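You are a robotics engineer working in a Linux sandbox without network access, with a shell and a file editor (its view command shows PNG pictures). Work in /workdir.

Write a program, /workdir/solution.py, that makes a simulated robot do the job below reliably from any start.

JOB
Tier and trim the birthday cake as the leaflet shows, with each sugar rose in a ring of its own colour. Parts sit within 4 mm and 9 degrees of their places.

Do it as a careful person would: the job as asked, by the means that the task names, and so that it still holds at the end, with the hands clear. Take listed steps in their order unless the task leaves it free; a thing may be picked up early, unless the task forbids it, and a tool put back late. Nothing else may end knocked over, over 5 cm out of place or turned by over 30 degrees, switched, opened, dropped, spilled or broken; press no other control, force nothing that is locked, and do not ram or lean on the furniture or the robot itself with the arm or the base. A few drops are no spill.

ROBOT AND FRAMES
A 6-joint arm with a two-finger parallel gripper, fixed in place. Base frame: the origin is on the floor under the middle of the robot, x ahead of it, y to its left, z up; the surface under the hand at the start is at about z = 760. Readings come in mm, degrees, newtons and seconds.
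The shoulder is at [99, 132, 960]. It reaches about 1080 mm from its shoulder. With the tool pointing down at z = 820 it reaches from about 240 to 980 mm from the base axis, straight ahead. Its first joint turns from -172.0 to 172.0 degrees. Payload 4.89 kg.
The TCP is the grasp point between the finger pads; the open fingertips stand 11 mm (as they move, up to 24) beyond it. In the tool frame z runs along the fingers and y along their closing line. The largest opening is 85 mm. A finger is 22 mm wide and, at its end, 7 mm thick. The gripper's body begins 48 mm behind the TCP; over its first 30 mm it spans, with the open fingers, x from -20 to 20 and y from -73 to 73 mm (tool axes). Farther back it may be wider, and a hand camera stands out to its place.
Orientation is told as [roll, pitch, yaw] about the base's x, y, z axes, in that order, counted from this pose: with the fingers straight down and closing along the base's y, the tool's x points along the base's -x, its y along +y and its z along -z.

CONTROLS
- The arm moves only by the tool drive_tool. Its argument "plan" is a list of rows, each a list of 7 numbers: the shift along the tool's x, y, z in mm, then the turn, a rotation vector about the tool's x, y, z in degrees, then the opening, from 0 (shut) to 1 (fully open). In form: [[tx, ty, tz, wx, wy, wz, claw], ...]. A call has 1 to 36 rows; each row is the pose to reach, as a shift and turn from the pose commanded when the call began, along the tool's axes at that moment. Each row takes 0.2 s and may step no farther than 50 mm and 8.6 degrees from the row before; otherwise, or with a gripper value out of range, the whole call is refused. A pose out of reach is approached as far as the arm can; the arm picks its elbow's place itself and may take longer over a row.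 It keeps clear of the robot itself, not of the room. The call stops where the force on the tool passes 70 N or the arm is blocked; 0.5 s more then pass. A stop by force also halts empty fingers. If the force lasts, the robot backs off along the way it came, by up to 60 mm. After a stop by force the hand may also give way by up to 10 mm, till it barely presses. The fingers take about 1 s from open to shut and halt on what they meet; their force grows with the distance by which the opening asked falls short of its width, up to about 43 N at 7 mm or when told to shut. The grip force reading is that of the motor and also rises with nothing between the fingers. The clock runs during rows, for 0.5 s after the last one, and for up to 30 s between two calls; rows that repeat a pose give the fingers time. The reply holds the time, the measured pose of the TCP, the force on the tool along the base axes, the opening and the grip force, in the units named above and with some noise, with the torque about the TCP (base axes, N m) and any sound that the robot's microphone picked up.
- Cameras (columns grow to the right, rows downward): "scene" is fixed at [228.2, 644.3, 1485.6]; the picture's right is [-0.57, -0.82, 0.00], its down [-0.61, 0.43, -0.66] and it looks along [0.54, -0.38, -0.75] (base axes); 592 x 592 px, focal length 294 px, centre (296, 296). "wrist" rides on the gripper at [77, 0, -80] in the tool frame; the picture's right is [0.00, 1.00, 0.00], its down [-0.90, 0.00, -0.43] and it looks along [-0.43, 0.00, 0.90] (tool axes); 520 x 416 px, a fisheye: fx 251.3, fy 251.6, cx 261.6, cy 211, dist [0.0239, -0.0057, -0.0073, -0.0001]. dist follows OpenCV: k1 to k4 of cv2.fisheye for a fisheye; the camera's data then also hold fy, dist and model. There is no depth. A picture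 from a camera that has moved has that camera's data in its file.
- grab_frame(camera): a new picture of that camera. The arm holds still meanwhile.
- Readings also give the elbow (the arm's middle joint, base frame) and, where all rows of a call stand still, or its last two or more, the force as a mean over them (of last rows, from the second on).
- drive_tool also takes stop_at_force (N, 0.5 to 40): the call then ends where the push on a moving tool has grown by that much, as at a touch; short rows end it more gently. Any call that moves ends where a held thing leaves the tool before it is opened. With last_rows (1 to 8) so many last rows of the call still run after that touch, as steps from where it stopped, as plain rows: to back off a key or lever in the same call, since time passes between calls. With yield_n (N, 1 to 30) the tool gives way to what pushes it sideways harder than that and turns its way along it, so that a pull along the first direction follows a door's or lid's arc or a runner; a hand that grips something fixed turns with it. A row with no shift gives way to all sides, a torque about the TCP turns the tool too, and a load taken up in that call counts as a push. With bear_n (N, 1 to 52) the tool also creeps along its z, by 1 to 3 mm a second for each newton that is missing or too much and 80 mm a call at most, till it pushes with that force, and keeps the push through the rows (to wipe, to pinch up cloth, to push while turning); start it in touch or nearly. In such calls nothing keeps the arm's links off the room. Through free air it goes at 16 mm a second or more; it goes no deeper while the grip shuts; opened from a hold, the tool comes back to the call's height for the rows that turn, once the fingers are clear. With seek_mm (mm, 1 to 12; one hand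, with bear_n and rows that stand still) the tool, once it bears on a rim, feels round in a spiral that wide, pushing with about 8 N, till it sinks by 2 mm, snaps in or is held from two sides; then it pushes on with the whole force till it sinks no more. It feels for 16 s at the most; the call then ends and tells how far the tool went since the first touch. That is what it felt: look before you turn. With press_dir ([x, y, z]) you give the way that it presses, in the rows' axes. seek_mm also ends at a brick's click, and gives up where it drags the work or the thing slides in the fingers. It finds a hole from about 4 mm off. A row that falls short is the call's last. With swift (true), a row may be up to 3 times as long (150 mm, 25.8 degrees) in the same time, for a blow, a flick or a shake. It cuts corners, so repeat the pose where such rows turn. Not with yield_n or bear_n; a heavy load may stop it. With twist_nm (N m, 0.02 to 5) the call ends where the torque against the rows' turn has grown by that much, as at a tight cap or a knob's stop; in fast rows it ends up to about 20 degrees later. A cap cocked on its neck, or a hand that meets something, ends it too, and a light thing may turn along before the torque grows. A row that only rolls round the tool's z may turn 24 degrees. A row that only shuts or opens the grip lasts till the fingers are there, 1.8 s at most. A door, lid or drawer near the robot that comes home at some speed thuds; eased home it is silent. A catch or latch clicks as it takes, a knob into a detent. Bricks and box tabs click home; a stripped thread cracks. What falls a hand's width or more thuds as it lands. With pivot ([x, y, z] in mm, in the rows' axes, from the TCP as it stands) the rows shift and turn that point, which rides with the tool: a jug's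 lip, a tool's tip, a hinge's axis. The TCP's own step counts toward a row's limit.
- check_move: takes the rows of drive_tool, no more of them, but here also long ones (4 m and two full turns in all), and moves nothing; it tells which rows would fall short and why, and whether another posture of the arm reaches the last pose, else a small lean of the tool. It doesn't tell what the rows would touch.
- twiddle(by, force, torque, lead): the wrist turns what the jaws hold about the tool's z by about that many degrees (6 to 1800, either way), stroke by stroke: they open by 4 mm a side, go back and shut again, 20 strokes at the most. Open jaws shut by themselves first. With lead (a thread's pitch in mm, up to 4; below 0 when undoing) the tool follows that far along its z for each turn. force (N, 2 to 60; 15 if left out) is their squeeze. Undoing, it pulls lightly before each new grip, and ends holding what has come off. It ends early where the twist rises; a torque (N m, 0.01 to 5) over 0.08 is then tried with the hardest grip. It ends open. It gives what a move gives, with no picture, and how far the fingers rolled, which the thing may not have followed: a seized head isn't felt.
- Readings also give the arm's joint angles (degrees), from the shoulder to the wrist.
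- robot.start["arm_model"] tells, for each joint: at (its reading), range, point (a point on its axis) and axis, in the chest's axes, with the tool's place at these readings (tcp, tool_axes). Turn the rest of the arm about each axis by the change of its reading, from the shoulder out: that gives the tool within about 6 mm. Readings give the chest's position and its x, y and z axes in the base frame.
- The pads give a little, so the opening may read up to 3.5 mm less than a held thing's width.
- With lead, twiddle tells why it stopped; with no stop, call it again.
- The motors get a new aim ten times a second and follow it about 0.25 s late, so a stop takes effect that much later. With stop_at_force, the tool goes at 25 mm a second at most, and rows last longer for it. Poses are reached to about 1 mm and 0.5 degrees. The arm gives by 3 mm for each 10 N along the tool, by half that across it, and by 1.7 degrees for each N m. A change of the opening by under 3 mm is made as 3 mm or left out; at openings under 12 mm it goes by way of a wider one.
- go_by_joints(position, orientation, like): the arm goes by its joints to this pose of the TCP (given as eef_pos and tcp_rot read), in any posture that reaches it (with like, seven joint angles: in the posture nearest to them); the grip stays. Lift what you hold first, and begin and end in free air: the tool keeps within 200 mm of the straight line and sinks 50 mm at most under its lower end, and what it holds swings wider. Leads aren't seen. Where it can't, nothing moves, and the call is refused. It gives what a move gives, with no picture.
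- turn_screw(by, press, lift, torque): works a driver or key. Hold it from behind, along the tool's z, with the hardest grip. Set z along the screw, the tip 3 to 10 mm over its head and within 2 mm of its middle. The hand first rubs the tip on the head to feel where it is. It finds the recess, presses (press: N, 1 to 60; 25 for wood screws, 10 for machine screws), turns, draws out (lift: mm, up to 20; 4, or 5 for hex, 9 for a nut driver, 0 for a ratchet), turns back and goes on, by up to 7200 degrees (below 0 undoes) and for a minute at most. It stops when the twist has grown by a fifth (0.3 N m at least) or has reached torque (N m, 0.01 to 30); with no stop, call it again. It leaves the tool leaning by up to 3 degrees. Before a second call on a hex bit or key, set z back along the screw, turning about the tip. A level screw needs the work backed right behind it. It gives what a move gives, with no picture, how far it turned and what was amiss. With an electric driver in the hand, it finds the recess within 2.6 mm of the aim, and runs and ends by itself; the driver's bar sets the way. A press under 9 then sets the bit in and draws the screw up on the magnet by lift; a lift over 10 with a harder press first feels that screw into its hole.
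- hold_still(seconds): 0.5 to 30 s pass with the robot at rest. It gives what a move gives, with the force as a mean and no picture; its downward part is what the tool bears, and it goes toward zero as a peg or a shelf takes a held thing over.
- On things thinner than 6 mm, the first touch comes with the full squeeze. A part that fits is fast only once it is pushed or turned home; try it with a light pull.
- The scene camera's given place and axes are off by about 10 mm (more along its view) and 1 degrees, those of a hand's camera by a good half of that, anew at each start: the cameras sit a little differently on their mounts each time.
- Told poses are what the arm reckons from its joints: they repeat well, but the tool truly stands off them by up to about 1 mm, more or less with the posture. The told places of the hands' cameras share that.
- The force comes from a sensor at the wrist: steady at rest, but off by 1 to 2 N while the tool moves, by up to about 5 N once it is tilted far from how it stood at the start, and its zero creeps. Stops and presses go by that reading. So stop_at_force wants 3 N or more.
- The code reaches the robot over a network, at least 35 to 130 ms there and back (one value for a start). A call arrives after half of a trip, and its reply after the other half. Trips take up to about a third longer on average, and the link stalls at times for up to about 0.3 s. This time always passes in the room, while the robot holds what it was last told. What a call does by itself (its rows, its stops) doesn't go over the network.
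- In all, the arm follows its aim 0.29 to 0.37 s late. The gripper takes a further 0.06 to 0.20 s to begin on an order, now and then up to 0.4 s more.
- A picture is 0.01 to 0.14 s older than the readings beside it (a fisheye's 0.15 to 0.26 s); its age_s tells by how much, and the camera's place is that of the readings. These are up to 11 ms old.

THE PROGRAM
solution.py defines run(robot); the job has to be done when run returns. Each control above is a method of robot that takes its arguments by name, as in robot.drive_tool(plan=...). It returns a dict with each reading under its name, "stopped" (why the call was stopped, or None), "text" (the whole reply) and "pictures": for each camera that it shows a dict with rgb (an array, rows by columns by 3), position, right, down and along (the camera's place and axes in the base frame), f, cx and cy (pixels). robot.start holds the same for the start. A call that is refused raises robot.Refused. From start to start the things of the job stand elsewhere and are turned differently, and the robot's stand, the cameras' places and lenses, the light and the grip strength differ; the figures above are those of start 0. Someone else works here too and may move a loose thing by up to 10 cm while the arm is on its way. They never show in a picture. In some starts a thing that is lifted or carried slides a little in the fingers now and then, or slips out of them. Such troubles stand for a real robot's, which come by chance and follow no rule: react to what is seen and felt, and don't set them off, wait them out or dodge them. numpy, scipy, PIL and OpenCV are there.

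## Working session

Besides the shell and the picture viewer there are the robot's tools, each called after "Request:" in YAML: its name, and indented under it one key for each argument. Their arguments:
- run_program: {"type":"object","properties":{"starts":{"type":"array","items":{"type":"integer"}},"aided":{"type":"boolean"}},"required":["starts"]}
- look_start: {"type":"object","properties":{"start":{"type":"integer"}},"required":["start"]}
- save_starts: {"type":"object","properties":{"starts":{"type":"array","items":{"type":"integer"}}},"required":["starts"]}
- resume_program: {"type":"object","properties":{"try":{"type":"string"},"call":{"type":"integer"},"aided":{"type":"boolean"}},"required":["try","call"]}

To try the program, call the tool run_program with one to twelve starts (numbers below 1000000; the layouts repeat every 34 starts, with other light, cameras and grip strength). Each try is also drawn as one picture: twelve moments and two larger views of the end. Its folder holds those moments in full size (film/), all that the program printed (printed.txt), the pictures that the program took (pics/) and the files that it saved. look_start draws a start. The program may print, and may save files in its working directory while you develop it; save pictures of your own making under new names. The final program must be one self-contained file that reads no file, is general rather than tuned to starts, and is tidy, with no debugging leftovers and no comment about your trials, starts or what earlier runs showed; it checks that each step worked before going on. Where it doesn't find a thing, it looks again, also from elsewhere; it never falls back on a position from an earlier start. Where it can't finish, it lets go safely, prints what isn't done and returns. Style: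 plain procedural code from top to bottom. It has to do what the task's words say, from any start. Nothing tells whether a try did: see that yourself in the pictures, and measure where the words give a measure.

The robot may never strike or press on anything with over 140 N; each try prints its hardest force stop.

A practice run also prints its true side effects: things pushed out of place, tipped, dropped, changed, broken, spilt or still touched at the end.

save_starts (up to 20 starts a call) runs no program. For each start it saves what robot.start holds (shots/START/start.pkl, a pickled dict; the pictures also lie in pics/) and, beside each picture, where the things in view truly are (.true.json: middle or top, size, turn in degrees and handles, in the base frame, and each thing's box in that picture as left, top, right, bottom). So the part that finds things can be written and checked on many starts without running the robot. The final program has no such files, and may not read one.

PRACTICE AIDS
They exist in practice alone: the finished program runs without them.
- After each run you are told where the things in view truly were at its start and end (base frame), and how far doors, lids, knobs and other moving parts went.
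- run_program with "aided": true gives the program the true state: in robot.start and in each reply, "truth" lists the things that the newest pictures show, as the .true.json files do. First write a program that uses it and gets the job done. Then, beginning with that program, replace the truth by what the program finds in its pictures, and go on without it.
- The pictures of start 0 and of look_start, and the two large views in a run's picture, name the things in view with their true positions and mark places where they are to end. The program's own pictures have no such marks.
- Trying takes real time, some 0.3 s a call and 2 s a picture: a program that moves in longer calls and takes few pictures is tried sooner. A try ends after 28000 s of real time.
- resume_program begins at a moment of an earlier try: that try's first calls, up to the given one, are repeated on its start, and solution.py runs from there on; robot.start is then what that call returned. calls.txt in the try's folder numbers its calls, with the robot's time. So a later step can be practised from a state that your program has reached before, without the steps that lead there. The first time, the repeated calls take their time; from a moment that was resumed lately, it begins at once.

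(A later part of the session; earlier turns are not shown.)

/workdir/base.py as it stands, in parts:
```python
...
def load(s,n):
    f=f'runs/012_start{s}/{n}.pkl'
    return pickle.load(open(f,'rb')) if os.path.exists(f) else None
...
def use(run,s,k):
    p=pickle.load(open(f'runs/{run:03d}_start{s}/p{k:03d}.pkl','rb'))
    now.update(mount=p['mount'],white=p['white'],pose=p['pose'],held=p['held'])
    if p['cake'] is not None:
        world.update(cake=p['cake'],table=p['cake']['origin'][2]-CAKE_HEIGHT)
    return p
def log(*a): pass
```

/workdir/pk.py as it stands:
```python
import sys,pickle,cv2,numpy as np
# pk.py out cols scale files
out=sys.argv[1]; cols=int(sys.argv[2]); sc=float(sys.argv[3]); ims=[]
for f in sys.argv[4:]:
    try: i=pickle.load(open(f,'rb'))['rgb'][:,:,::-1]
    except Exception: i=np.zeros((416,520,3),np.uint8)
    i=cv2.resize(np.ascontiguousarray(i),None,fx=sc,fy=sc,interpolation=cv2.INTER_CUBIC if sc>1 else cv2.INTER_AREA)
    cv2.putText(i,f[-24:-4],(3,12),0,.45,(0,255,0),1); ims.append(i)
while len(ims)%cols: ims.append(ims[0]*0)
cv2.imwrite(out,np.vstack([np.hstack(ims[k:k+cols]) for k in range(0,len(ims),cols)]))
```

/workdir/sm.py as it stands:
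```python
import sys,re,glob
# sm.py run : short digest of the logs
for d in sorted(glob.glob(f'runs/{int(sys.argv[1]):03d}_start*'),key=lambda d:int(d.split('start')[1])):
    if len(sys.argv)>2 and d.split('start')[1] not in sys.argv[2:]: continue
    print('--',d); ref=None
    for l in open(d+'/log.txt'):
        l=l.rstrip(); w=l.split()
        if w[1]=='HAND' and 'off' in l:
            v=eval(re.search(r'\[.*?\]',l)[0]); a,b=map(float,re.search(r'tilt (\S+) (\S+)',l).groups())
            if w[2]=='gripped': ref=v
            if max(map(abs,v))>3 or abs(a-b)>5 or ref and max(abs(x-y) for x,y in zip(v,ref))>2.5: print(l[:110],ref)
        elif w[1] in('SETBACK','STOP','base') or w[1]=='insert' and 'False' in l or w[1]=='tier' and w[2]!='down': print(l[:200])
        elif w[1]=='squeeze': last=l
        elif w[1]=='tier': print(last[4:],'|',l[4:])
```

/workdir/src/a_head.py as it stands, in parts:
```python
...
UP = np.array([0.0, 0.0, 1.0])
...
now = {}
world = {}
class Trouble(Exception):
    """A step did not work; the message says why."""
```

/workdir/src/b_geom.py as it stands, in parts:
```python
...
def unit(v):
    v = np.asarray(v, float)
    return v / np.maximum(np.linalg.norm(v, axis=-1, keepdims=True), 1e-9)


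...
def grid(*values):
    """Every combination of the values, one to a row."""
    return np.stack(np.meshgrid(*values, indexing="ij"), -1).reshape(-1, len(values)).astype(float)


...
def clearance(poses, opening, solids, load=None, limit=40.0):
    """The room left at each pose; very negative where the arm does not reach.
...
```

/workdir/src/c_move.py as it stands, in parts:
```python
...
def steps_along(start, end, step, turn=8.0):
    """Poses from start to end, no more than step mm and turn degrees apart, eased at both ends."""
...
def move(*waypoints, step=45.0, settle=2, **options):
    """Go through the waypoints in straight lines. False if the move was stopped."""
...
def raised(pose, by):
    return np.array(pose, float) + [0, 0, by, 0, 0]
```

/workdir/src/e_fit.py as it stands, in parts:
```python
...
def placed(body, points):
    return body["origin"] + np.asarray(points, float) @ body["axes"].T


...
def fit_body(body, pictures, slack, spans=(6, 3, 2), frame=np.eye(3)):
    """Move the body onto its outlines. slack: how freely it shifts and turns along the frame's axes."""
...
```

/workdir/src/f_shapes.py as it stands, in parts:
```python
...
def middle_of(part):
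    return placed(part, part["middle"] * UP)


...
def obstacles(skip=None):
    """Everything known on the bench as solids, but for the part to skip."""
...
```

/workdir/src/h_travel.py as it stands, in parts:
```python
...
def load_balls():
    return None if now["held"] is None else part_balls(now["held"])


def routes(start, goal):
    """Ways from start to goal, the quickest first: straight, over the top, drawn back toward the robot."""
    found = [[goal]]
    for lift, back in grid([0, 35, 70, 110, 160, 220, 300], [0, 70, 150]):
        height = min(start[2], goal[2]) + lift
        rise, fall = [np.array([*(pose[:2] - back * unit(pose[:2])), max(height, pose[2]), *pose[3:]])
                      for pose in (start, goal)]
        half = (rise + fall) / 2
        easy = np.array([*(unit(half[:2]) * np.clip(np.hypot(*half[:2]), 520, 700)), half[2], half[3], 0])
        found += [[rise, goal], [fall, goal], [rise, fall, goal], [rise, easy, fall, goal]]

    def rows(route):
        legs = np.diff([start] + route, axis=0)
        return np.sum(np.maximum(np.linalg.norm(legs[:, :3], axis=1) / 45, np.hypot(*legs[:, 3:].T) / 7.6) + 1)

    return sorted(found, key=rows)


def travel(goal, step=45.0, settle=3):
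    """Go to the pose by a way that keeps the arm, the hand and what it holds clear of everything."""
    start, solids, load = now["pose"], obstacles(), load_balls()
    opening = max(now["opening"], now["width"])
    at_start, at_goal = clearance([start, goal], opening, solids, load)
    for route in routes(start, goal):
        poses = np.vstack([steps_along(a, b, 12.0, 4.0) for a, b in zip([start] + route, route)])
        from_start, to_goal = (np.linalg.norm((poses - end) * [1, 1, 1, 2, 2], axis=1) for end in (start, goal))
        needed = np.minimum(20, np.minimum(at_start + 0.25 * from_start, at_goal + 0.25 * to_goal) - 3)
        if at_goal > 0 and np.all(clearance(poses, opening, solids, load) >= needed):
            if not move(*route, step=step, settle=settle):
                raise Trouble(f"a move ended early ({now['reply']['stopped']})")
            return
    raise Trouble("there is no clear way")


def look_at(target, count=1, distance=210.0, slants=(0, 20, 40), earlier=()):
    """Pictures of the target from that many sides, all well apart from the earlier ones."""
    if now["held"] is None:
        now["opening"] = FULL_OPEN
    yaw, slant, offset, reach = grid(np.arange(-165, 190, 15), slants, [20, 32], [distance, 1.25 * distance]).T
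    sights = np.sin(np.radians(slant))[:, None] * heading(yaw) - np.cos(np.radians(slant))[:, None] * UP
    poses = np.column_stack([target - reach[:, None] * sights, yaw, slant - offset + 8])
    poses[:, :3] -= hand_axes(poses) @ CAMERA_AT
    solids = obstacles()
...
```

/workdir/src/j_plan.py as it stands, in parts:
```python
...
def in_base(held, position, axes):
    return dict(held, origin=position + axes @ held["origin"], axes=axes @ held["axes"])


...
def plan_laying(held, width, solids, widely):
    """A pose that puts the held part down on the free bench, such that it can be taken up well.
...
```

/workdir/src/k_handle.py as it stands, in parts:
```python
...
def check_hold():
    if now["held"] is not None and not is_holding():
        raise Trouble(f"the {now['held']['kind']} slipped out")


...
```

Request:
run_program:
  starts: [46,47,54,56,42,40]
  aided: true

```text
start 46: the program ran to its end; ended at 394 s after 216 calls; force stops 0; side effects: tc pink1 is still touched; picture: runs/018_start46/film.png
truly, at the start (base frame, mm): bottom cake tier middle [741.0, 266.0, 803.0], turned -91.0 degrees; sugar rose middle [642.0, 59.0, 789.0], turned -91.0 degrees; sugar rose middle [870.0, -27.0, 777.0], turned 111.0 degrees; sugar rose middle [869.0, 35.0, 784.0], turned -130.0 degrees; sugar rose middle [776.0, -99.0, 784.0], turned -131.0 degrees; sugar rose middle [578.0, -120.0, 780.0], turned -108.0 degrees; sugar rose middle [697.0, 58.0, 789.0], turned -91.0 degrees; sugar rose middle [695.0, -50.0, 789.0], turned -91.0 degrees; cake pillar middle [840.0, 640.0, 819.0], turned -91.0 degrees; cake pillar middle [840.0, 584.0, 819.0], turned -91.0 degrees; cake pillar middle [839.0, 528.0, 819.0], turned -91.0 degrees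; cake pillar middle [838.0, 472.0, 819.0], turned -91.0 degrees; top cake tier middle [699.0, 537.0, 812.0], turned -91.0 degrees; cake bell middle [764.0, -24.0, 789.0], turned -91.0 degrees; cake candle middle [832.0, 56.0, 807.0], turned -91.0 degrees; cake candle middle [831.0, 2.0, 807.0], turned -91.0 degrees
truly, at the end (base frame, mm): bottom cake tier middle [741.0, 266.0, 803.0], turned -91.0 degrees; sugar rose middle [805.0, 330.0, 846.0], turned -90.0 degrees; sugar rose middle [869.0, -28.0, 827.0], turned 110.0 degrees; sugar rose middle [677.0, 205.0, 846.0], turned 60.0 degrees; sugar rose middle [679.0, 332.0, 846.0], turned -134.0 degrees; sugar rose middle [776.0, -99.0, 784.0], turned -131.0 degrees; sugar rose middle [578.0, -120.0, 780.0], turned -108.0 degrees; sugar rose middle [697.0, 58.0, 789.0], turned -91.0 degrees; sugar rose middle [695.0, -50.0, 789.0], turned -91.0 degrees; cake pillar middle [840.0, 640.0, 819.0], turned -91.0 degrees; cake pillar middle [840.0, 584.0, 819.0], turned -91.0 degrees; cake pillar middle [839.0, 528.0, 819.0], turned -91.0 degrees; cake pillar middle [838.0, 472.0, 819.0], turned -91.0 degrees; top cake tier middle [699.0, 537.0, 812.0], turned -91.0 degrees; cake bell middle [764.0, -24.0, 789.0], turned -91.0 degrees; cake candle middle [832.0, 56.0, 807.0], turned -91.0 degrees
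Setback: there is no room to grip the rose.
Setback: the rose has been moved.
Setback: there is no room to grip the rose.
Setback: there is no room to grip the rose.
Setback: there is no room to grip the rose.
Setback: there is no room to grip the rose.
Setback: there is no room to grip the rose.
Setback: there is no room to grip the rose.
Setback: there is no room to grip the rose.
Setback: there is no room to grip the rose.
Setback: there is no room to grip the rose.
Setback: there is no room to grip the rose.
Setback: there is no room to grip the rose.
Setback: there is no clear way.
Setback: there is no clear way.
Setback: there is no clear way.
Stopped: the rose could not be put in its place.
Not done: pink roses, yellow roses, pillars, top tier, bell, candles.

start 47: the program ran to its end; ended at 908 s after 463 calls; force stops 0; side effects: none; picture: runs/018_start47/film.png
truly, at the start (base frame, mm): bottom cake tier middle [600.0, 337.0, 803.0], turned -91.0 degrees; sugar rose middle [502.0, 130.0, 789.0], turned -91.0 degrees; sugar rose middle [876.0, 8.0, 773.0], turned 103.0 degrees; sugar rose middle [556.0, 75.0, 789.0], turned -91.0 degrees; sugar rose middle [779.0, 14.0, 780.0], turned -167.0 degrees; sugar rose middle [612.0, 39.0, 784.0], turned -73.0 degrees; sugar rose middle [424.0, -39.0, 780.0], turned 169.0 degrees; sugar rose middle [557.0, 129.0, 789.0], turned -91.0 degrees; sugar rose middle [556.0, 21.0, 789.0], turned -91.0 degrees; cake pillar middle [699.0, 710.0, 819.0], turned -91.0 degrees; cake pillar middle [699.0, 654.0, 819.0], turned -91.0 degrees; cake pillar middle [698.0, 598.0, 819.0], turned -91.0 degrees; cake pillar middle [697.0, 542.0, 819.0], turned -91.0 degrees; top cake tier middle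 [558.0, 607.0, 812.0], turned -91.0 degrees; cake bell middle [615.0, -42.0, 789.0], turned 47.0 degrees; cake candle middle [692.0, 127.0, 807.0], turned -91.0 degrees
truly, at the end (base frame, mm): bottom cake tier middle [600.0, 337.0, 803.0], turned -91.0 degrees; sugar rose middle [664.0, 402.0, 846.0], turned -90.0 degrees; sugar rose middle [536.0, 402.0, 846.0], turned 150.0 degrees; sugar rose middle [535.0, 275.0, 846.0], turned -89.0 degrees; sugar rose middle [600.0, 427.0, 846.0], turned -76.0 degrees; sugar rose middle [599.0, 248.0, 846.0], turned 91.0 degrees; sugar rose middle [509.0, 338.0, 846.0], turned -103.0 degrees; cake pillar middle [567.0, 307.0, 849.0], turned -105.0 degrees; top cake tier middle [600.0, 337.0, 940.0], turned -90.0 degrees; cake bell middle [599.0, 338.0, 981.0], turned 45.0 degrees; cake candle middle [629.0, 309.0, 979.0], turned -119.0 degrees; cake candle middle [571.0, 367.0, 979.0], turned -10.0 degrees; cake candle middle [572.0, 310.0, 979.0], turned -178.0 degrees; cake candle middle [629.0, 367.0, 979.0], turned -28.0 degrees; cake leaflet middle [869.0, 334.0, 893.0], turned -91.0 degrees; decoration tray middle [596.0, 47.0, 775.0], turned -91.0 degrees
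Setback: a move ended early (stopped in row 13: the held thing left the tool; the commanded pose is now the measured one).
The cake is tiered and trimmed.

start 54: the program ran to its end; ended at 882 s after 444 calls; force stops 0; side effects: none; picture: runs/018_start54/film.png
truly, at the start (base frame, mm): bottom cake tier middle [635.0, 372.0, 803.0], turned -91.0 degrees; sugar rose middle [537.0, 165.0, 789.0], turned -91.0 degrees; sugar rose middle [536.0, 57.0, 789.0], turned -91.0 degrees; sugar rose middle [502.0, 98.0, 784.0], turned -83.0 degrees; sugar rose middle [636.0, 16.0, 784.0], turned -27.0 degrees; sugar rose middle [792.0, -1.0, 780.0], turned 90.0 degrees; sugar rose middle [472.0, -9.0, 780.0], turned -51.0 degrees; sugar rose middle [592.0, 164.0, 789.0], turned -91.0 degrees; sugar rose middle [780.0, 138.0, 780.0], turned 16.0 degrees; cake pillar middle [735.0, 745.0, 819.0], turned -91.0 degrees; cake pillar middle [734.0, 689.0, 819.0], turned -91.0 degrees; cake pillar middle [733.0, 633.0, 819.0], turned -91.0 degrees; cake pillar middle [732.0, 577.0, 819.0], turned -91.0 degrees; top cake tier middle [522.0, 673.0, 811.0], turned -179.0 degrees; cake bell middle [659.0, 82.0, 789.0], turned -91.0 degrees; cake candle middle [727.0, 163.0, 807.0], turned -91.0 degrees
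truly, at the end (base frame, mm): bottom cake tier middle [635.0, 372.0, 803.0], turned -91.0 degrees; sugar rose middle [700.0, 437.0, 846.0], turned -91.0 degrees; sugar rose middle [571.0, 311.0, 846.0], turned -90.0 degrees; sugar rose middle [698.0, 310.0, 846.0], turned -80.0 degrees; sugar rose middle [572.0, 438.0, 846.0], turned -31.0 degrees; sugar rose middle [636.0, 463.0, 846.0], turned 118.0 degrees; sugar rose middle [546.0, 375.0, 846.0], turned -49.0 degrees; sugar rose middle [725.0, 372.0, 846.0], turned -91.0 degrees; sugar rose middle [634.0, 283.0, 846.0], turned 15.0 degrees; cake pillar middle [603.0, 406.0, 849.0], turned -90.0 degrees; cake pillar middle [602.0, 342.0, 849.0], turned -90.0 degrees; top cake tier middle [634.0, 373.0, 940.0], turned 179.0 degrees; cake bell middle [636.0, 374.0, 981.0], turned -60.0 degrees; cake candle middle [607.0, 403.0, 979.0], turned -12.0 degrees; cake candle middle [605.0, 345.0, 979.0], turned -74.0 degrees; cake candle middle [663.0, 344.0, 979.0], turned 174.0 degrees
The cake is tiered and trimmed.

start 56: the program ran to its end; ended at 897 s after 432 calls; force stops 0; side effects: none; picture: runs/018_start56/film.png
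truly, at the start (base frame, mm): bottom cake tier middle [706.0, 231.0, 803.0], turned -91.0 degrees; sugar rose middle [608.0, 23.0, 789.0], turned -91.0 degrees; sugar rose middle [662.0, -31.0, 789.0], turned -91.0 degrees; sugar rose middle [697.0, -146.0, 784.0], turned 157.0 degrees; sugar rose middle [895.0, -142.0, 780.0], turned -80.0 degrees; sugar rose middle [606.0, -139.0, 789.0], turned -91.0 degrees; sugar rose middle [663.0, 23.0, 789.0], turned -91.0 degrees; sugar rose middle [543.0, -113.0, 780.0], turned 52.0 degrees; cake pillar middle [805.0, 604.0, 819.0], turned -91.0 degrees; cake pillar middle [805.0, 548.0, 819.0], turned -91.0 degrees; cake pillar middle [804.0, 492.0, 819.0], turned -91.0 degrees; cake pillar middle [803.0, 436.0, 819.0], turned -91.0 degrees; top cake tier middle [594.0, 537.0, 812.0], turned 58.0 degrees; cake bell middle [730.0, -59.0, 789.0], turned -91.0 degrees; cake candle middle [798.0, 21.0, 807.0], turned -91.0 degrees; cake candle middle [797.0, -33.0, 807.0], turned -91.0 degrees
truly, at the end (base frame, mm): bottom cake tier middle [706.0, 231.0, 803.0], turned -91.0 degrees; sugar rose middle [643.0, 296.0, 846.0], turned -90.0 degrees; sugar rose middle [770.0, 294.0, 846.0], turned -150.0 degrees; sugar rose middle [769.0, 168.0, 846.0], turned -91.0 degrees; sugar rose middle [642.0, 169.0, 846.0], turned 159.0 degrees; sugar rose middle [707.0, 321.0, 846.0], turned -90.0 degrees; sugar rose middle [615.0, 232.0, 846.0], turned -91.0 degrees; sugar rose middle [704.0, 142.0, 846.0], turned 50.0 degrees; cake pillar middle [673.0, 264.0, 849.0], turned -90.0 degrees; cake pillar middle [673.0, 201.0, 849.0], turned -90.0 degrees; top cake tier middle [705.0, 233.0, 940.0], turned 89.0 degrees; cake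 bell middle [705.0, 233.0, 981.0], turned -90.0 degrees; cake candle middle [675.0, 204.0, 979.0], turned -90.0 degrees; cake candle middle [735.0, 260.0, 979.0], turned -94.0 degrees; cake candle middle [677.0, 262.0, 979.0], turned -12.0 degrees; cake candle middle [733.0, 203.0, 979.0], turned -109.0 degrees
The cake is tiered and trimmed.

start 42: the program ran to its end; ended at 893 s after 447 calls; force stops 0; side effects: none; picture: runs/018_start42/film.png
truly, at the start (base frame, mm): bottom cake tier middle [564.0, 301.0, 803.0], turned -91.0 degrees; sugar rose middle [474.0, 95.0, 789.0], turned -93.0 degrees; sugar rose middle [438.0, 2.0, 784.0], turned 28.0 degrees; sugar rose middle [526.0, 38.0, 789.0], turned -93.0 degrees; sugar rose middle [607.0, -66.0, 784.0], turned -157.0 degrees; sugar rose middle [471.0, 41.0, 789.0], turned -93.0 degrees; sugar rose middle [776.0, 15.0, 780.0], turned -81.0 degrees; sugar rose middle [529.0, 92.0, 789.0], turned -93.0 degrees; sugar rose middle [523.0, -16.0, 789.0], turned -93.0 degrees; cake pillar middle [664.0, 675.0, 819.0], turned -91.0 degrees; cake pillar middle [663.0, 619.0, 819.0], turned -91.0 degrees; cake pillar middle [662.0, 563.0, 819.0], turned -91.0 degrees; cake pillar middle [662.0, 507.0, 819.0], turned -91.0 degrees; top cake tier middle [507.0, 650.0, 812.0], turned 15.0 degrees; cake bell middle [592.0, 8.0, 789.0], turned -93.0 degrees; cake candle middle [664.0, 85.0, 807.0], turned -93.0 degrees
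truly, at the end (base frame, mm): bottom cake tier middle [564.0, 301.0, 803.0], turned -91.0 degrees; sugar rose middle [502.0, 368.0, 846.0], turned -91.0 degrees; sugar rose middle [628.0, 365.0, 846.0], turned -93.0 degrees; sugar rose middle [499.0, 240.0, 846.0], turned -159.0 degrees; sugar rose middle [566.0, 393.0, 846.0], turned -91.0 degrees; sugar rose middle [655.0, 302.0, 846.0], turned 104.0 degrees; sugar rose middle [563.0, 213.0, 846.0], turned -74.0 degrees; sugar rose middle [473.0, 304.0, 846.0], turned -100.0 degrees; top cake tier middle [565.0, 303.0, 940.0], turned -1.0 degrees; cake bell middle [564.0, 303.0, 981.0], turned -94.0 degrees; cake candle middle [594.0, 331.0, 979.0], turned -152.0 degrees; cake candle middle [593.0, 273.0, 979.0], turned -91.0 degrees; cake candle middle [534.0, 274.0, 979.0], turned -105.0 degrees; cake candle middle [536.0, 332.0, 979.0], turned -91.0 degrees; cake leaflet middle [834.0, 299.0, 893.0], turned -91.0 degrees; decoration tray middle [565.0, 9.0, 775.0], turned -93.0 degrees
The cake is tiered and trimmed.

start 40: the program ran to its end; ended at 876 s after 438 calls; force stops 0; side effects: none; picture: runs/018_start40/film.png
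truly, at the start (base frame, mm): bottom cake tier middle [635.0, 301.0, 803.0], turned -91.0 degrees; sugar rose middle [537.0, 86.0, 789.0], turned -92.0 degrees; sugar rose middle [532.0, -22.0, 789.0], turned -92.0 degrees; sugar rose middle [589.0, 30.0, 789.0], turned -92.0 degrees; sugar rose middle [469.0, -72.0, 780.0], turned -73.0 degrees; sugar rose middle [534.0, 32.0, 789.0], turned -92.0 degrees; sugar rose middle [592.0, 84.0, 789.0], turned -92.0 degrees; sugar rose middle [650.0, -32.0, 784.0], turned -109.0 degrees; cake pillar middle [734.0, 675.0, 819.0], turned -91.0 degrees; cake pillar middle [734.0, 619.0, 819.0], turned -91.0 degrees; cake pillar middle [733.0, 563.0, 819.0], turned -91.0 degrees; cake pillar middle [732.0, 507.0, 819.0], turned -91.0 degrees; top cake tier middle [517.0, 627.0, 811.0], turned 96.0 degrees; cake bell middle [811.0, -36.0, 785.0], turned -40.0 degrees; cake candle middle [727.0, 78.0, 807.0], turned -92.0 degrees; cake candle middle [724.0, 24.0, 807.0], turned -92.0 degrees
truly, at the end (base frame, mm): bottom cake tier middle [635.0, 301.0, 803.0], turned -91.0 degrees; sugar rose middle [572.0, 367.0, 846.0], turned -90.0 degrees; sugar rose middle [698.0, 238.0, 846.0], turned -90.0 degrees; sugar rose middle [571.0, 240.0, 846.0], turned -95.0 degrees; sugar rose middle [699.0, 366.0, 846.0], turned 14.0 degrees; sugar rose middle [633.0, 212.0, 846.0], turned -90.0 degrees; sugar rose middle [725.0, 302.0, 846.0], turned -64.0 degrees; sugar rose middle [636.0, 393.0, 846.0], turned -94.0 degrees; sugar rose middle [546.0, 304.0, 846.0], turned -104.0 degrees; cake pillar middle [603.0, 335.0, 849.0], turned -90.0 degrees; cake pillar middle [602.0, 271.0, 849.0], turned -90.0 degrees; top cake tier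 middle [636.0, 304.0, 940.0], turned 89.0 degrees; cake bell middle [635.0, 303.0, 981.0], turned -39.0 degrees; cake candle middle [665.0, 331.0, 979.0], turned -97.0 degrees; cake candle middle [606.0, 275.0, 979.0], turned -99.0 degrees; cake candle middle [608.0, 332.0, 979.0], turned -108.0 degrees
The cake is tiered and trimmed.
```

```bash
cd /workdir; python sm.py 18 | grep -v 'no room'; python trk.py runs/018_start* | head; grep -B12 -A8 STOP runs/018_start47/log.txt | cut -c1-170
```

```text
-- runs/018_start40
115 HAND gripped rose tool off [0.3, 0.3, 0.5] tilt 95.45 88 w 26.4 18.7 [0.3, 0.3, 0.5]
118 HAND lifted rose tool off [-0.1, 0.3, 0.7] tilt 95.86 89 w 26.4 18.7 [0.3, 0.3, 0.5]
124 HAND over rose tool off [0.4, 0.0, 0.3] tilt 0.27 7 w 26.4 18.5 [0.3, 0.3, 0.5]
squeeze 12.8 [4.4, 4.4, 3.9] 14.4 | tier down True 1.29
655 tier [-0.4, 0.1, -0.9] 0.99 0.2
-- runs/018_start42
322 HAND lifted rose tool off [0.5, 0.6, -3.3] tilt 0.0 0 w 26.4 12.5 [0.2, -0.1, 0.3]
325 HAND over rose tool off [-0.2, 0.5, -5.5] tilt 0.32 0 w 26.4 12.5 [0.2, -0.1, 0.3]
squeeze 11.7 [5.2, 4.3, 5.0] 14.4 | tier down True 1.14
676 tier [-0.2, 0.2, -1.1] 0.99 0.15
-- runs/018_start46
109 SETBACK the rose has been moved
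143 insert 0 False 2.11 [-0.4, -0.3, 0.1]
392 SETBACK there is no clear way
392 SETBACK there is no clear way
392 SETBACK there is no clear way
-- runs/018_start47
127 HAND over rose tool off [3.4, -0.5, 0.4] tilt 0.34 4 w 26.4 26.2 [1.5, 0.9, 1.4]
133 insert 0 False 8.64 [-0.2, 1.1, 0.6]
134 insert 0 False 8.44 [2.2, 0.3, -0.1]
135 insert 0 False 8.44 [-0.2, 0.3, -0.2]
253 HAND over rose tool off [0.4, 0.4, -3.8] tilt 0.28 0 w 26.4 25.2 [1.3, 0.6, 0.4]
289 STOP call 145 stopped in row 13: the held thing left the tool; the commanded pose is now the measured one [526.5, -159.4, 820.9]
293 SETBACK a move ended early (stopped in row 13: the held thing left the tool; the commanded pose is now the measured one)
398 insert 0 False 11.61 [-0.5, 0.5, -0.2]
451 HAND over rose tool off [4.4, 0.1, 0.4] tilt 0.33 2 w 26.4 22.3 [1.2, 1.0, 1.0]
458 insert 0 False 6.28 [-0.8, -1.5, -0.1]
squeeze 12.8 [4.9, 4.8, 4.4] 14.4 | tier down True 1.42
696 tier [0.1, 0.4, -0.8] 0.99 0.19
-- runs/018_start54
650 HAND over tier tool off [1.2, -0.4, 5.7] tilt 0.14 1 w 13.7 5.9 [1.0, -0.6, -1.0]
squeeze 12.4 [6.1, 6.1, 5.8] 14.0 | tier down False 6.92
667 tier [-0.4, 0.2, -0.8] 0.99 0.39
-- runs/018_start56
squeeze 13.0 [4.9, 4.2, 4.6] 14.4 | tier down True 1.19
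667 tier [0.2, 0.2, -0.9] 0.99 0.22
018_start46 p002 sugar rose [934.0, -122.0, 780.0] tilt 0 yaw 54.0
018_start46 p025 sugar rose [1008.0, -38.0, 780.0] tilt 140 yaw -160.0
018_start47 p055 sugar rose [503.0, -209.0, 770.0] tilt 64 yaw 104.0
018_start54 p001 sugar rose [780.0, 138.0, 780.0] tilt 0 yaw 16.0
269   pic 49 [478.0, -11.0, 876.0, 30.0, -12.0]
272   pic 50 [403.0, -63.0, 869.0, 45.0, 16.0]
276   pic 51 [441.0, -68.0, 868.0, 120.0, 16.0]
276 == rose yellow [-175.8, -378.1, 19.1] [0.0, 0.0, -1.0] 0.76 0.44 grip [120.0, 30.0] 6.3 -150.04 12.0 False
279   pic 52 [430.0, -48.0, 858.0, 120.0, 30.0]
279 hover 0.67 [np.float32(0.9552342)] [0.0, -0.1, -0.0]
287 grip 5.7 31.3 [0.5, 0.0, -0.9]
287   pic 53 [430.0, -48.0, 807.0, 120.0, 30.0]
287 HAND gripped rose tool off [-1.0, 0.6, 1.1] tilt 179.75 179 w 5.7 31.3
289   pic 54 [430.0, -48.0, 858.0, 120.0, 30.0]
289 HAND lifted rose tool off [-0.7, 0.3, 0.7] tilt 179.66 179 w 5.7 31.8
289 lay [540.6, -174.4, 785.0, 90.0, -60.1] 0.0
289 STOP call 145 stopped in row 13: the held thing left the tool; the commanded pose is now the measured one [526.5, -159.4, 820.9]
293 SETBACK a move ended early (stopped in row 13: the held thing left the tool; the commanded pose is now the measured one)
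293   pic 55 [526.0, -159.0, 821.0, 94.0, -49.0]
293 HAND setback not in truth
293 state 146 rose yellow
296   pic 56 [558.0, 167.0, 895.0, 90.0, -24.0]
299   pic 57 [558.0, 96.0, 897.0, 90.0, 16.0]
299 == rose yellow [-42.6, -209.1, 28.5] [0.0, 0.0, 1.0] 0.93 0.33 grip [90.0, 0.0] 27.2 0.0 4.19 True
303   pic 58 [558.0, 128.0, 868.0, 90.0, 0.0]
```

```bash
cd /workdir; grep -v -E 'pic|state|no room|HAND setback' runs/018_start46/log.txt | cut -c1-175 | sed -n '2,12p;30,42p'; python pk.py v/a.png 3 0.8 runs/018_start46/p01[23].pkl runs/018_start46/p02[35].pkl runs/018_start47/p055.pkl $(ls runs/018_start46/p*.pkl | tail -1)
```

```text
41 survey ['bb', 'cb', 'cb', 'cb', 'rp', 'ry', 'cb', 'ry', 'rp', 'ry', 'rp', 'ry', 'rp']
66 == rose pink [-100.1, -208.8, 29.4] [0.0, 0.0, 1.0] 0.93 0.27 grip [0.0, 0.0] 27.2 0.0 5.14 True
70 hover 0.87 [np.float32(1.0)] [0.4, 0.1, -0.4]
78 grip 27.3 22.3 [0.1, -0.1, 0.5]
78 HAND gripped rose tool off [-0.0, 1.1, 0.3] tilt 0.0 0 w 27.3 22.3
81 HAND lifted rose tool off [0.9, 1.3, 0.3] tilt 0.45 0 w 27.3 22.1
81 seat [806.2, 329.4, 876.6, 0.0, 0.0] 1.5
85 HAND over rose tool off [0.2, 0.4, 0.1] tilt 0.42 0 w 27.3 22.0
92 insert 0 True 1.58 [0.0, -0.4, 0.2]
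98 locate cake [-0.1, 0.1, 0.0] 0.99
98 seated [0.4, -0.4, -1.9] 0.89
180 HAND lifted rose tool off [-0.9, 1.0, 1.7] tilt 141.93 140 w 26.5 20.3
180 lay [682.6, -272.3, 790.0, 45.0, -36.9] 0.0
185 HAND laying rose tool off [-1.5, 0.2, 1.3] tilt 90.23 88 w 26.5 20.8
201 == rose pink [-60.5, -540.1, 12.2] [-0.71, -0.7, -0.04] 0.85 0.66 grip [-135.1, -65.0] 27.2 27.46 4.87 True
212 hover 0.88 [np.float32(1.0)] [0.1, -0.4, -0.1]
220 grip 26.5 19.7 [0.1, -0.2, 0.3]
220 HAND gripped rose tool off [0.1, -0.4, 0.6] tilt 92.46 88 w 26.5 19.7
223 HAND lifted rose tool off [-0.5, -0.0, 0.8] tilt 92.46 88 w 26.5 19.6
223 seat [686.4, 213.3, 871.8, -135.0, 27.6] 5.5
227 HAND over rose tool off [0.1, -0.8, 1.1] tilt 0.41 4 w 26.5 20.0
235 insert 0 True 5.13 [0.3, -0.1, 0.4]
241 locate cake [0.1, -0.0, 0.0] 0.96
241 seated [-0.7, -0.7, -2.1] 0.9
```

View /workdir/v/a.png

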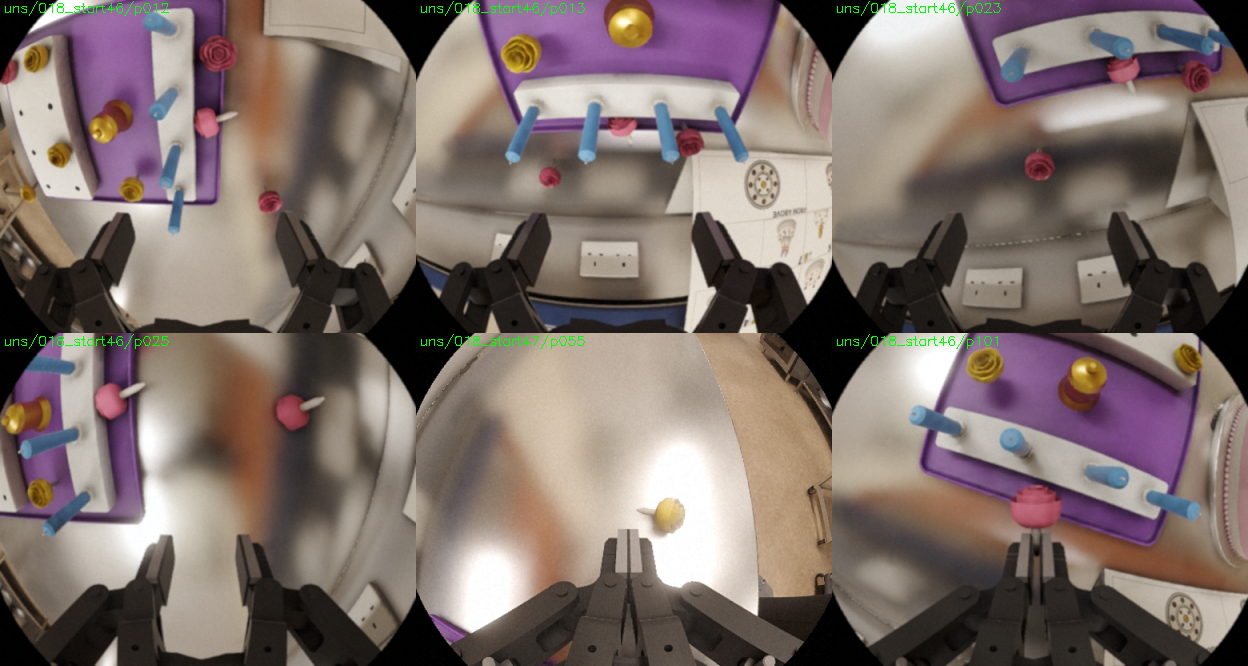

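```bash
cd /workdir; tail -14 runs/018_start46/log.txt | cut -c1-170; cat >> base.py <<'E'
def state(run,s,call=None):
    fs=sorted(glob.glob(f'runs/{run:03d}_start{s}/w*.pkl'))
    f=fs[-1] if call is None else f'runs/{run:03d}_start{s}/w{call:03d}.pkl'
    w,n=pickle.load(open(f,'rb')); world.clear(); world.update(w); now.update(n)
def culprit(pose,opening,load=None):
    S=obstacles(); c=[clearance(pose,opening,[x],load)[0] for x in S]; k=int(np.argmin(c)); return round(c[k],1),k,S[k][0],S[k][1].round().tolist()
E
cat > y6.py <<'E'
exec(open('base.py').read())
state(18,46); p=use(18,46,101); h=now['held']
world['parts']=[q for q in world['parts'] if np.linalg.norm(middle_of(q)-[870,-27,777])>20]
plan=plan_laying(h,h['width'],obstacles(),False) or plan_laying(h,h['width'],obstacles(),True); print(plan, now['pose'])
goal=raised(plan['pose'],30)
for up in 0,20,40,70,110,160: print(up,culprit(raised(now['pose'],up),6.3,load_balls()))
print(culprit(goal,6.3,load_balls()))
E
python y6.py
```

```text
392   pic 98 [890.0, -22.0, 845.0, 18.0, -15.0]
392 HAND lifted rose tool off [0.8, 0.7, 1.3] tilt 91.6 88 w 5.5 29.4
392 lay [703.1, -267.6, 791.7, 15.0, -16.4] 0.0
392 SETBACK there is no clear way
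392   pic 99 [890.0, -22.0, 845.0, 18.0, -15.0]
392 HAND setback rose tool off [0.8, 0.7, 1.3] tilt 91.6 88 w 5.5 29.4
392 lay [703.1, -267.6, 791.7, 15.0, -16.4] 0.0
392 SETBACK there is no clear way
392   pic 100 [890.0, -22.0, 845.0, 18.0, -15.0]
392 HAND setback rose tool off [0.8, 0.7, 1.3] tilt 91.6 88 w 5.5 29.4
392 lay [703.1, -267.6, 791.7, 15.0, -16.4] 0.0
392 SETBACK there is no clear way
392   pic 101 [890.0, -22.0, 845.0, 18.0, -15.0]
392 HAND setback rose tool off [0.8, 0.7, 1.3] tilt 91.6 88 w 5.5 29.4
{'pose': array([ 703.1, -267.6,  791.7,   15. ,  -16.4]), 'drop': np.float64(0.0), 'merit': np.float64(2.9832445532722502)} [890.4 -21.6 844.8  18.4 -14.8]
0 (np.float64(16.5), 35, 'rod', [830.0, -53.0, 791.0])
20 (np.float64(16.7), 35, 'rod', [830.0, -53.0, 791.0])
40 (np.float64(23.2), 35, 'rod', [830.0, -53.0, 791.0])
70 (np.float64(29.5), 3, 'box', [1094.0, -33.0, 1376.0])
110 (np.float64(-1000.0), 0, 'box', [842.0, -223.0, 611.0])
160 (np.float64(-1000.0), 0, 'box', [842.0, -223.0, 611.0])
(np.float64(30.0), 0, 'box', [842.0, -223.0, 611.0])
```

```bash
cd /workdir; python - <<'E'
f='src/h_travel.py'
s=open(f).read()
i=s.index("def routes"); j=s.index("def look_at")
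s=s[:i]+'''def routes(start, goal):
    """Ways from start to goal, the quickest first: straight, over the top, drawn back; then scattered detours."""
    found = [[goal]]
    for lift, back in grid([0, 35, 70, 110, 160, 220, 300], [0, 70, 150]):
        height = min(start[2], goal[2]) + lift
        rise, fall = [np.array([*(pose[:2] - back * unit(pose[:2])), max(height, pose[2]), *pose[3:]])
                      for pose in (start, goal)]
        half = (rise + fall) / 2
        easy = np.array([*(unit(half[:2]) * np.clip(np.hypot(*half[:2]), 520, 700)), half[2], half[3], 0])
        found += [[rise, goal], [fall, goal], [rise, fall, goal], [rise, easy, fall, goal]]

    def rows(route):
        legs = np.diff([start] + route, axis=0)
        return np.sum(np.maximum(np.linalg.norm(legs[:, :3], axis=1) / 45, np.hypot(*legs[:, 3:].T) / 7.6) + 1)

    scatter = np.random.default_rng(0).uniform([-120, -80, 0, -30, -25], [40, 80, 130, 30, 25], (120, 2, 5))
    detours = [[raised(start, first[2] / 2), start + first, goal + second, raised(goal, second[2] / 2), goal]
               for first, second in scatter]
    return sorted(found, key=rows) + detours


def travel(goal, step=45.0, settle=3):
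    """Go to the pose by a way that keeps the arm, the hand and what it holds clear of everything."""
    start, solids, load = now["pose"], obstacles(), load_balls()
    opening = max(now["opening"], now["width"])
    at_start, at_goal = clearance([start, goal], opening, solids, load)
    best, best_margin = None, 7.0
    for route in routes(start, goal) if at_goal > 0 else []:
        poses = np.vstack([steps_along(a, b, 12.0, 4.0) for a, b in zip([start] + route, route)])
        from_start, to_goal = (np.linalg.norm((poses - end) * [1, 1, 1, 2, 2], axis=1) for end in (start, goal))
        room = clearance(poses, opening, solids, load, 21.0)
        margin = room[room < np.minimum(at_start + 0.25 * from_start, at_goal + 0.25 * to_goal) - 3].min(initial=20)
        if margin > best_margin:
            best, best_margin = route, margin
        if margin >= 20:
            break
    if best is None:
        raise Trouble("there is no clear way")
    arrived = move(*best, step=step, settle=settle)
    check_hold()
    if not arrived:
        raise Trouble(f"a move ended early ({now['reply']['stopped']})")


'''+s[j:]
open(f,'w').write(s)
E
cat > y7.py <<'E'
exec(open('base.py').read())
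import re
def carries(run):
    out=[]
    for d in sorted(glob.glob(f'runs/{run:03d}_start*')):
        s=int(d.split('start')[1]); pic=None
        for l in open(d+'/log.txt'):
            w=l.split()
            if w[1]=='pic': pic=int(w[2])
            if w[1]=='HAND' and w[2]!='setback':
                v=np.array(eval(re.search(r'\[.*?\]',l)[0])) if 'off' in l else None
                if w[2]=='gripped': out.append(dict(run=run,s=s,pics=[]))
                out[-1]['pics'].append((w[2],pic,v))
    return out
def infit(p,slack,spans):
    h=p['held']; b=in_base(h,*p['hand'])
    f=fit_body(b,[p],slack,spans,p['hand'][1])
    return (placed(f,f['middle']*UP)-placed(b,b['middle']*UP))@p['hand'][1],f['match'],f
if __name__=='__main__':
  E={}
  for c in carries(18):
    P=[(t,use(c['run'],c['s'],k),v,k) for t,k,v in c['pics']]; kind=P[0][1]['held']['kind']
    if kind=='tier': continue
    d0,m0,_=infit(P[0][1],[3,.7,3,0,0,0],(6,3,2))
    for t,p,v,k in P[1:]:
        d,m,_=infit(p,[3,.7,3,0,0,0],(12,6,3,2))
        if v is None or P[0][2] is None: tv=np.zeros(3); v=tv
        else: tv=v-P[0][2]
        E.setdefault(kind,[]).append([*(d-d0-tv)[[0,2]],*(d-v)[[0,2]],m])
        if np.abs(tv).max()>2.4 or np.abs(d-d0-tv)[[0,2]].max()>2.2: print(c['s'],k,kind,t,'true',tv,'diff',d-d0,'| abs true',v,'fit',d,'m %.2f %.2f'%(m0,m))
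  for k,v in E.items(): print(k,len(v),np.mean(v,0),np.std(v,0))
E
python y7.py
```

```text
40 25 rose lifted true [-0.4  0.   0.2] diff [-1.5  0.2  2.8] | abs true [-0.1  0.3  0.7] fit [0.3 0.1 0.7] m 0.47 0.83
40 26 rose over true [ 0.1 -0.3 -0.2] diff [-3.3  0.2  5. ] | abs true [0.4 0.  0.3] fit [-1.4  0.1  3. ] m 0.47 0.69
40 62 rose lifted true [ 0.4  0.3 -0.4] diff [-3.6  0.1  6.7] | abs true [ 0.3  0.5 -0.6] fit [-3.4  0.4  6.5] m 0.74 0.49
40 77 rose over true [ 0.  -0.2 -0.7] diff [-0.9  0.1  1.6] | abs true [-0.1 -0.3 -1.6] fit [ 0.2  0.  -0.9] m 0.76 0.76
40 92 pillar lifted true [0.1 1.2 0.3] diff [-4.7 -1.6  2.3] | abs true [-1.1  0.8  1.6] fit [-0.  -1.7 -5.2] m 0.57 0.28
40 93 pillar over true [0.  1.6 0.1] diff [-5.3 -0.2  5.3] | abs true [-1.2  1.2  1.4] fit [-0.6 -0.4 -2.2] m 0.57 0.21
40 99 pillar lifted true [-0.5 -0.4  0. ] diff [-4.6  0.7  6.4] | abs true [-0.5 -0.2  2. ] fit [ 4.  -0.2 -3.7] m 0.57 0.54
40 100 pillar over true [ 0.  -0.3  0. ] diff [-3.   1.5  7.6] | abs true [ 0.  -0.1  2. ] fit [ 5.7  0.7 -2.5] m 0.57 0.25
40 106 pillar lifted true [-0.2  0.7 -0.3] diff [ 4.2 -0.1 -6.5] | abs true [-0.2  0.5  1.1] fit [  8.6  -0.5 -11.2] m 0.55 0.60
40 130 candle over true [0. 0. 0.] diff [-1.4  0.1  3.2] | abs true [0. 0. 0.] fit [-1.6  0.1  3.5] m 0.83 0.80
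40 137 candle over true [ 0.5 -0.2 -0.1] diff [-2.8 -0.3  5.2] | abs true [ 0.   0.1 -1.4] fit [-2.4  0.   3.2] m 0.85 0.85
42 46 rose lifted true [-0.6  0.3 -0.2] diff [-2.7  0.1  2.3] | abs true [-0.7  0.5  0.8] fit [-2.3  0.4  2.6] m 0.40 0.74
42 47 rose laying true [-0.6  0.2  0. ] diff [-4.5 -0.4  4.6] | abs true [-0.7  0.4  1. ] fit [-4.2 -0.2  4.9] m 0.40 0.51
42 53 rose lifted true [ 0.2 -0.6 -0.4] diff [-1.9  0.2  3.5] | abs true [ 0.4 -0.7  0.2] fit [ 0.  -0.   0.7] m 0.62 0.83
42 54 rose over true [0.3 0.1 1.3] diff [-4.7  0.1  7.5] | abs true [ 0.5 -0.   1.9] fit [-2.7 -0.1  4.6] m 0.62 0.84
42 60 rose lifted true [ 0.3  0.7 -3.6] diff [ 0.7  0.6 -4. ] | abs true [ 0.5  0.6 -3.3] fit [ 0.9  0.5 -4.5] m 0.52 0.77
42 61 rose over true [-0.4  0.6 -5.8] diff [ 0.   0.2 -5.6] | abs true [-0.2  0.5 -5.5] fit [ 0.2  0.1 -6.1] m 0.52 0.76
42 84 pillar over true [ 0.6 -0.2 -1. ] diff [-5.1 -0.1  0.9] | abs true [ 0.3 -0.7  1.1] fit [-0.3 -0.2 -4.4] m 0.62 0.27
42 90 pillar lifted true [-0.7  0.5  0.2] diff [-5.7  0.2  6.3] | abs true [-0.2  0.6  2.4] fit [ 6.7  0.2 -7.3] m 0.68 0.55
42 91 pillar over true [-0.9 -0.1 -0.1] diff [-10.1   0.   11.6] | abs true [-0.4  0.   2.1] fit [ 2.3  0.1 -1.9] m 0.68 0.50
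42 98 pillar over true [-0.3 -0.4 -0.3] diff [ 2.2 -0.8 -1.4] | abs true [-0.1 -0.5  1.7] fit [ 5.9 -0.2 -5.5] m 0.64 0.37
42 127 candle over true [0. 0. 0.] diff [-1.  -0.2  3.6] | abs true [0. 0. 0.] fit [-1.3  0.1  1.6] m 0.85 0.81
42 141 candle over true [-0.8 -1.   0.3] diff [-2.2  0.3  4.5] | abs true [-0.6 -0.3 -0.3] fit [-1.9  0.5  3. ] m 0.85 0.76
42 147 candle lifted true [0. 0. 0.] diff [-2.7 -0.2  4.6] | abs true [0. 0. 0.] fit [-1.9 -0.2  2.9] m 0.85 0.84
42 148 candle over true [0. 0. 0.] diff [-2.   0.1  4.8] | abs true [0. 0. 0.] fit [-1.1  0.1  3. ] m 0.85 0.84
46 20 rose lifted true [0.9 0.2 0. ] diff [-1.4 -0.3  2.2] | abs true [0.9 1.3 0.3] fit [-0.9  0.1  0.9] m 0.78 0.75
46 31 rose lifted true [-0.6 -0.7 -0.2] diff [-2.4 -0.4  2.5] | abs true [-0.4  0.9  0.5] fit [-0.8 -0.  -0.9] m 0.76 0.76
46 32 rose over true [-0.3 -1.  -0.3] diff [-2.4 -0.1  3. ] | abs true [-0.1  0.6  0.4] fit [-0.8  0.3 -0.5] m 0.76 0.77
46 39 rose lifted true [-0.2  0.  -0.1] diff [-4.9 -0.2  5.4] | abs true [-0.9  1.   1.7] fit [-5.7  0.   6.1] m 0.29 0.70
46 40 rose laying true [-0.8 -0.8 -0.5] diff [-6.7 -0.3  7. ] | abs true [-1.5  0.2  1.3] fit [-7.5 -0.1  7.7] m 0.29 0.70
46 46 rose lifted true [-0.6  0.4  0.2] diff [-6.1 -0.2  9. ] | abs true [-0.5 -0.   0.8] fit [-2.1 -0.1  2.2] m 0.52 0.83
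46 47 rose over true [ 0.  -0.4  0.5] diff [-5.8 -0.5  8.2] | abs true [ 0.1 -0.8  1.1] fit [-1.8 -0.3  1.4] m 0.52 0.83
47 32 rose lifted true [-0.5 -0.3 -0.2] diff [-6.   0.2  9.5] | abs true [-0.8 -0.7  0.6] fit [-2.   0.1  2. ] m 0.46 0.83
47 33 rose over true [-1.3  0.1 -2. ] diff [-6.1  0.3  5.8] | abs true [-1.6 -0.3 -1.2] fit [-2.1  0.1 -1.7] m 0.46 0.79
47 47 rose over true [-0.9 -0.2 -4.2] diff [-0.6  0.  -3.9] | abs true [ 0.4  0.4 -3.8] fit [ 0.2 -0.2 -5.1] m 0.76 0.78
47 87 rose over true [ 3.2 -0.9 -0.6] diff [ 2.8  0.  -0.2] | abs true [4.4 0.1 0.4] fit [ 3.4  0.2 -1. ] m 0.32 0.61
47 102 pillar lifted true [ 0.  -0.4 -0.1] diff [-8.  -0.4  4.5] | abs true [0.6 0.5 2.2] fit [-0.7 -0.7 -4.5] m 0.56 0.25
47 103 pillar over true [-0.2 -0.4 -1.1] diff [-6.2  1.2  5.7] | abs true [0.4 0.5 1.2] fit [ 1.1  0.9 -3.4] m 0.56 0.19
47 116 pillar lifted true [-0.5  0.2 -0.1] diff [-9.9  0.1  6.7] | abs true [-0.   0.6  2. ] fit [-1.6 -0.3 -3.6] m 0.57 0.25
47 117 pillar over true [-0.2  0.4 -0.6] diff [-2.9 -0.2  2.8] | abs true [0.3 0.8 1.5] fit [ 5.4 -0.6 -7.5] m 0.57 0.42
47 138 candle lifted true [-0.1 -0.1 -0.2] diff [-1.6 -0.1  4.1] | abs true [ 0.9  0.2 -0.5] fit [-1.4  0.1  2.8] m 0.84 0.81
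47 139 candle over true [ 0.  -0.9  0.2] diff [-4.5 -0.  10.1] | abs true [ 1.  -0.6 -0.1] fit [-4.4  0.2  8.7] m 0.84 0.83
47 145 candle lifted true [0. 0. 0.] diff [-1.6 -0.2  4.7] | abs true [0. 0. 0.] fit [-1.3 -0.3  3.2] m 0.82 0.82
47 146 candle over true [0. 0. 0.] diff [-3.7  0.2  9.7] | abs true [0. 0. 0.] fit [-3.4  0.1  8.1] m 0.82 0.75
47 152 candle lifted true [ 0.5  0.1 -0.2] diff [-1.5 -0.1  3.8] | abs true [ 0.6  0.7 -0.6] fit [-1.1 -0.3  2.2] m 0.83 0.83
54 17 rose over true [-0.1 -0.3 -0.6] diff [-1.7 -0.1  1.7] | abs true [-0.1  0.  -1.3] fit [-1.1 -0.1  0.9] m 0.75 0.65
54 45 rose lifted true [0.3 0.2 0.2] diff [-3.3 -1.5  3.5] | abs true [ 0.1 -0.5  0.4] fit [-3.5 -0.5  3.7] m 0.80 0.65
54 46 rose laying true [0.2 0.1 0.4] diff [-6.9 -0.7  7.5] | abs true [ 0.  -0.6  0.6] fit [-7.2  0.3  7.6] m 0.80 0.71
54 82 pillar lifted true [0.2 0.3 0.1] diff [-6.5 -0.8  5.8] | abs true [ 0.1 -0.7  1.5] fit [ 0.5 -0.3 -2.1] m 0.57 0.29
54 83 pillar over true [0.  0.7 0.2] diff [-4.   0.5  3.8] | abs true [-0.1 -0.3  1.6] fit [ 3.1  0.9 -4.2] m 0.57 0.41
54 89 pillar lifted true [-0.1  0.6  0.9] diff [ 10.9   1.2 -11.1] | abs true [-0.3 -0.2  0.7] fit [  9.5   0.  -11.1] m 0.61 0.50
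54 90 pillar over true [0.5 0.3 0.7] diff [ 12.7   1.6 -11.2] | abs true [ 0.3 -0.5  0.5] fit [ 11.3   0.5 -11.3] m 0.61 0.87
54 103 pillar lifted true [-0.7  0.1 -0.4] diff [-5.9 -0.4  6.4] | abs true [-1.  -0.4  0.8] fit [ 1.  -0.2 -1.3] m 0.56 0.33
54 104 pillar over true [-0.5  0.3  0. ] diff [-7.8  0.1  3.8] | abs true [-0.8 -0.2  1.2] fit [-1.   0.3 -3.8] m 0.56 0.28
54 126 candle lifted true [0. 0. 0.] diff [-1.9 -0.4  2.7] | abs true [0. 0. 0.] fit [-0.8 -0.1  1.4] m 0.81 0.77
54 127 candle over true [0. 0. 0.] diff [-3.5 -0.   7.8] | abs true [0. 0. 0.] fit [-2.4  0.3  6.4] m 0.81 0.80
54 147 candle lifted true [0. 0. 0.] diff [-1.6 -0.1  3.4] | abs true [0. 0. 0.] fit [-0.8  0.6  1.6] m 0.84 0.77
56 17 rose lifted true [ 0.5 -0.4  0.6] diff [ 3.6  0.4 -3.2] | abs true [ 1.2 -0.1  1.3] fit [ 2.4  0.3 -1.1] m 0.37 0.68
56 25 rose over true [-0.5 -0.9 -0.3] diff [-2.1 -0.3  3.4] | abs true [ 0.1 -0.1  0.5] fit [-3.7 -0.3  5.7] m 0.41 0.81
56 74 rose over true [ 0.6  0.  -0.5] diff [-1.5 -0.   2. ] | abs true [-0.   0.1  0.3] fit [-0.9 -0.1  1.3] m 0.76 0.76
56 82 pillar lifted true [-0.2 -0.2 -0.4] diff [ 3.7 -0.9 -3.7] | abs true [-0.5 -0.1  2. ] fit [  9.6  -0.1 -10.9] m 0.51 0.50
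56 83 pillar over true [ 0.2 -0.4 -0.1] diff [-1.6 -1.1  3.3] | abs true [-0.1 -0.3  2.3] fit [ 4.4 -0.3 -3.8] m 0.51 0.38
56 89 pillar lifted true [0.5 0.3 0. ] diff [-2.2 -0.9  2.1] | abs true [-0.1 -0.4  0.8] fit [ 1.4 -1.7 -3.2] m 0.41 0.28
56 90 pillar over true [ 0.3  0.7 -0.2] diff [-5.7  0.4  2.7] | abs true [-0.3 -0.   0.6] fit [-2.2 -0.5 -2.6] m 0.41 0.27
56 96 pillar lifted true [0.2 0.2 0.9] diff [-3.4  1.   1.4] | abs true [ 0.1 -0.1  1. ] fit [ 2.7  1.4 -5.2] m 0.64 0.35
56 97 pillar over true [ 0.5 -0.3  1. ] diff [-5.  -0.4  6.9] | abs true [ 0.4 -0.6  1.1] fit [ 1.1 -0.   0.3] m 0.64 0.46
56 103 pillar lifted true [-0.1  0.  -0.4] diff [-7.5 -1.5  4.7] | abs true [-0.5 -0.1  1.7] fit [-0.4 -1.3 -4.1] m 0.52 0.28
56 104 pillar over true [ 0.1  0.  -0.5] diff [-6.5  1.1  3.6] | abs true [-0.3 -0.1  1.6] fit [ 0.6  1.2 -5.2] m 0.52 0.36
56 126 candle lifted true [0. 0. 0.] diff [-1.9 -0.1  4.1] | abs true [0. 0. 0.] fit [-1.4 -0.   2.6] m 0.86 0.52
56 127 candle over true [0. 0. 0.] diff [-4.7 -0.2 11.8] | abs true [0. 0. 0.] fit [-4.2 -0.1 10.4] m 0.86 0.86
56 134 candle over true [0.  1.  0.2] diff [-3.6  0.6  9.8] | abs true [ 0.5  0.5 -0.4] fit [-3.9  0.3  9.3] m 0.85 0.86
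56 140 candle lifted true [0. 0. 0.] diff [-4.  -0.2  9.5] | abs true [0. 0. 0.] fit [-4.3 -0.1  9. ] m 0.84 0.76
56 141 candle over true [-0.3 -0.4  0.2] diff [-3.   0.3  7.1] | abs true [-0.1 -0.1 -0.5] fit [-3.3  0.3  6.7] m 0.84 0.79
56 147 candle lifted true [-0.6 -0.5  0. ] diff [-1.5  0.2  3.2] | abs true [-0.1 -0.5 -1.5] fit [-1.2 -0.2  1.4] m 0.85 0.80
rose 100 [-0.9  1.4 -0.4  0.1  0.7] [1.8 2.4 1.5 1.9 0.1]
pillar 40 [-2.2  1.6  3.4 -6.3  0.4] [4.7 4.7 3.1 2.6 0.2]
bell 10 [-0.3  0.4 -0.3 -0.1  0.7] [0.5 0.7 0.5 0.8 0.1]
candle 40 [-1.4  3.1 -1.2  2.3  0.8] [1.4 3.4 1.6 3.5 0.1]
```

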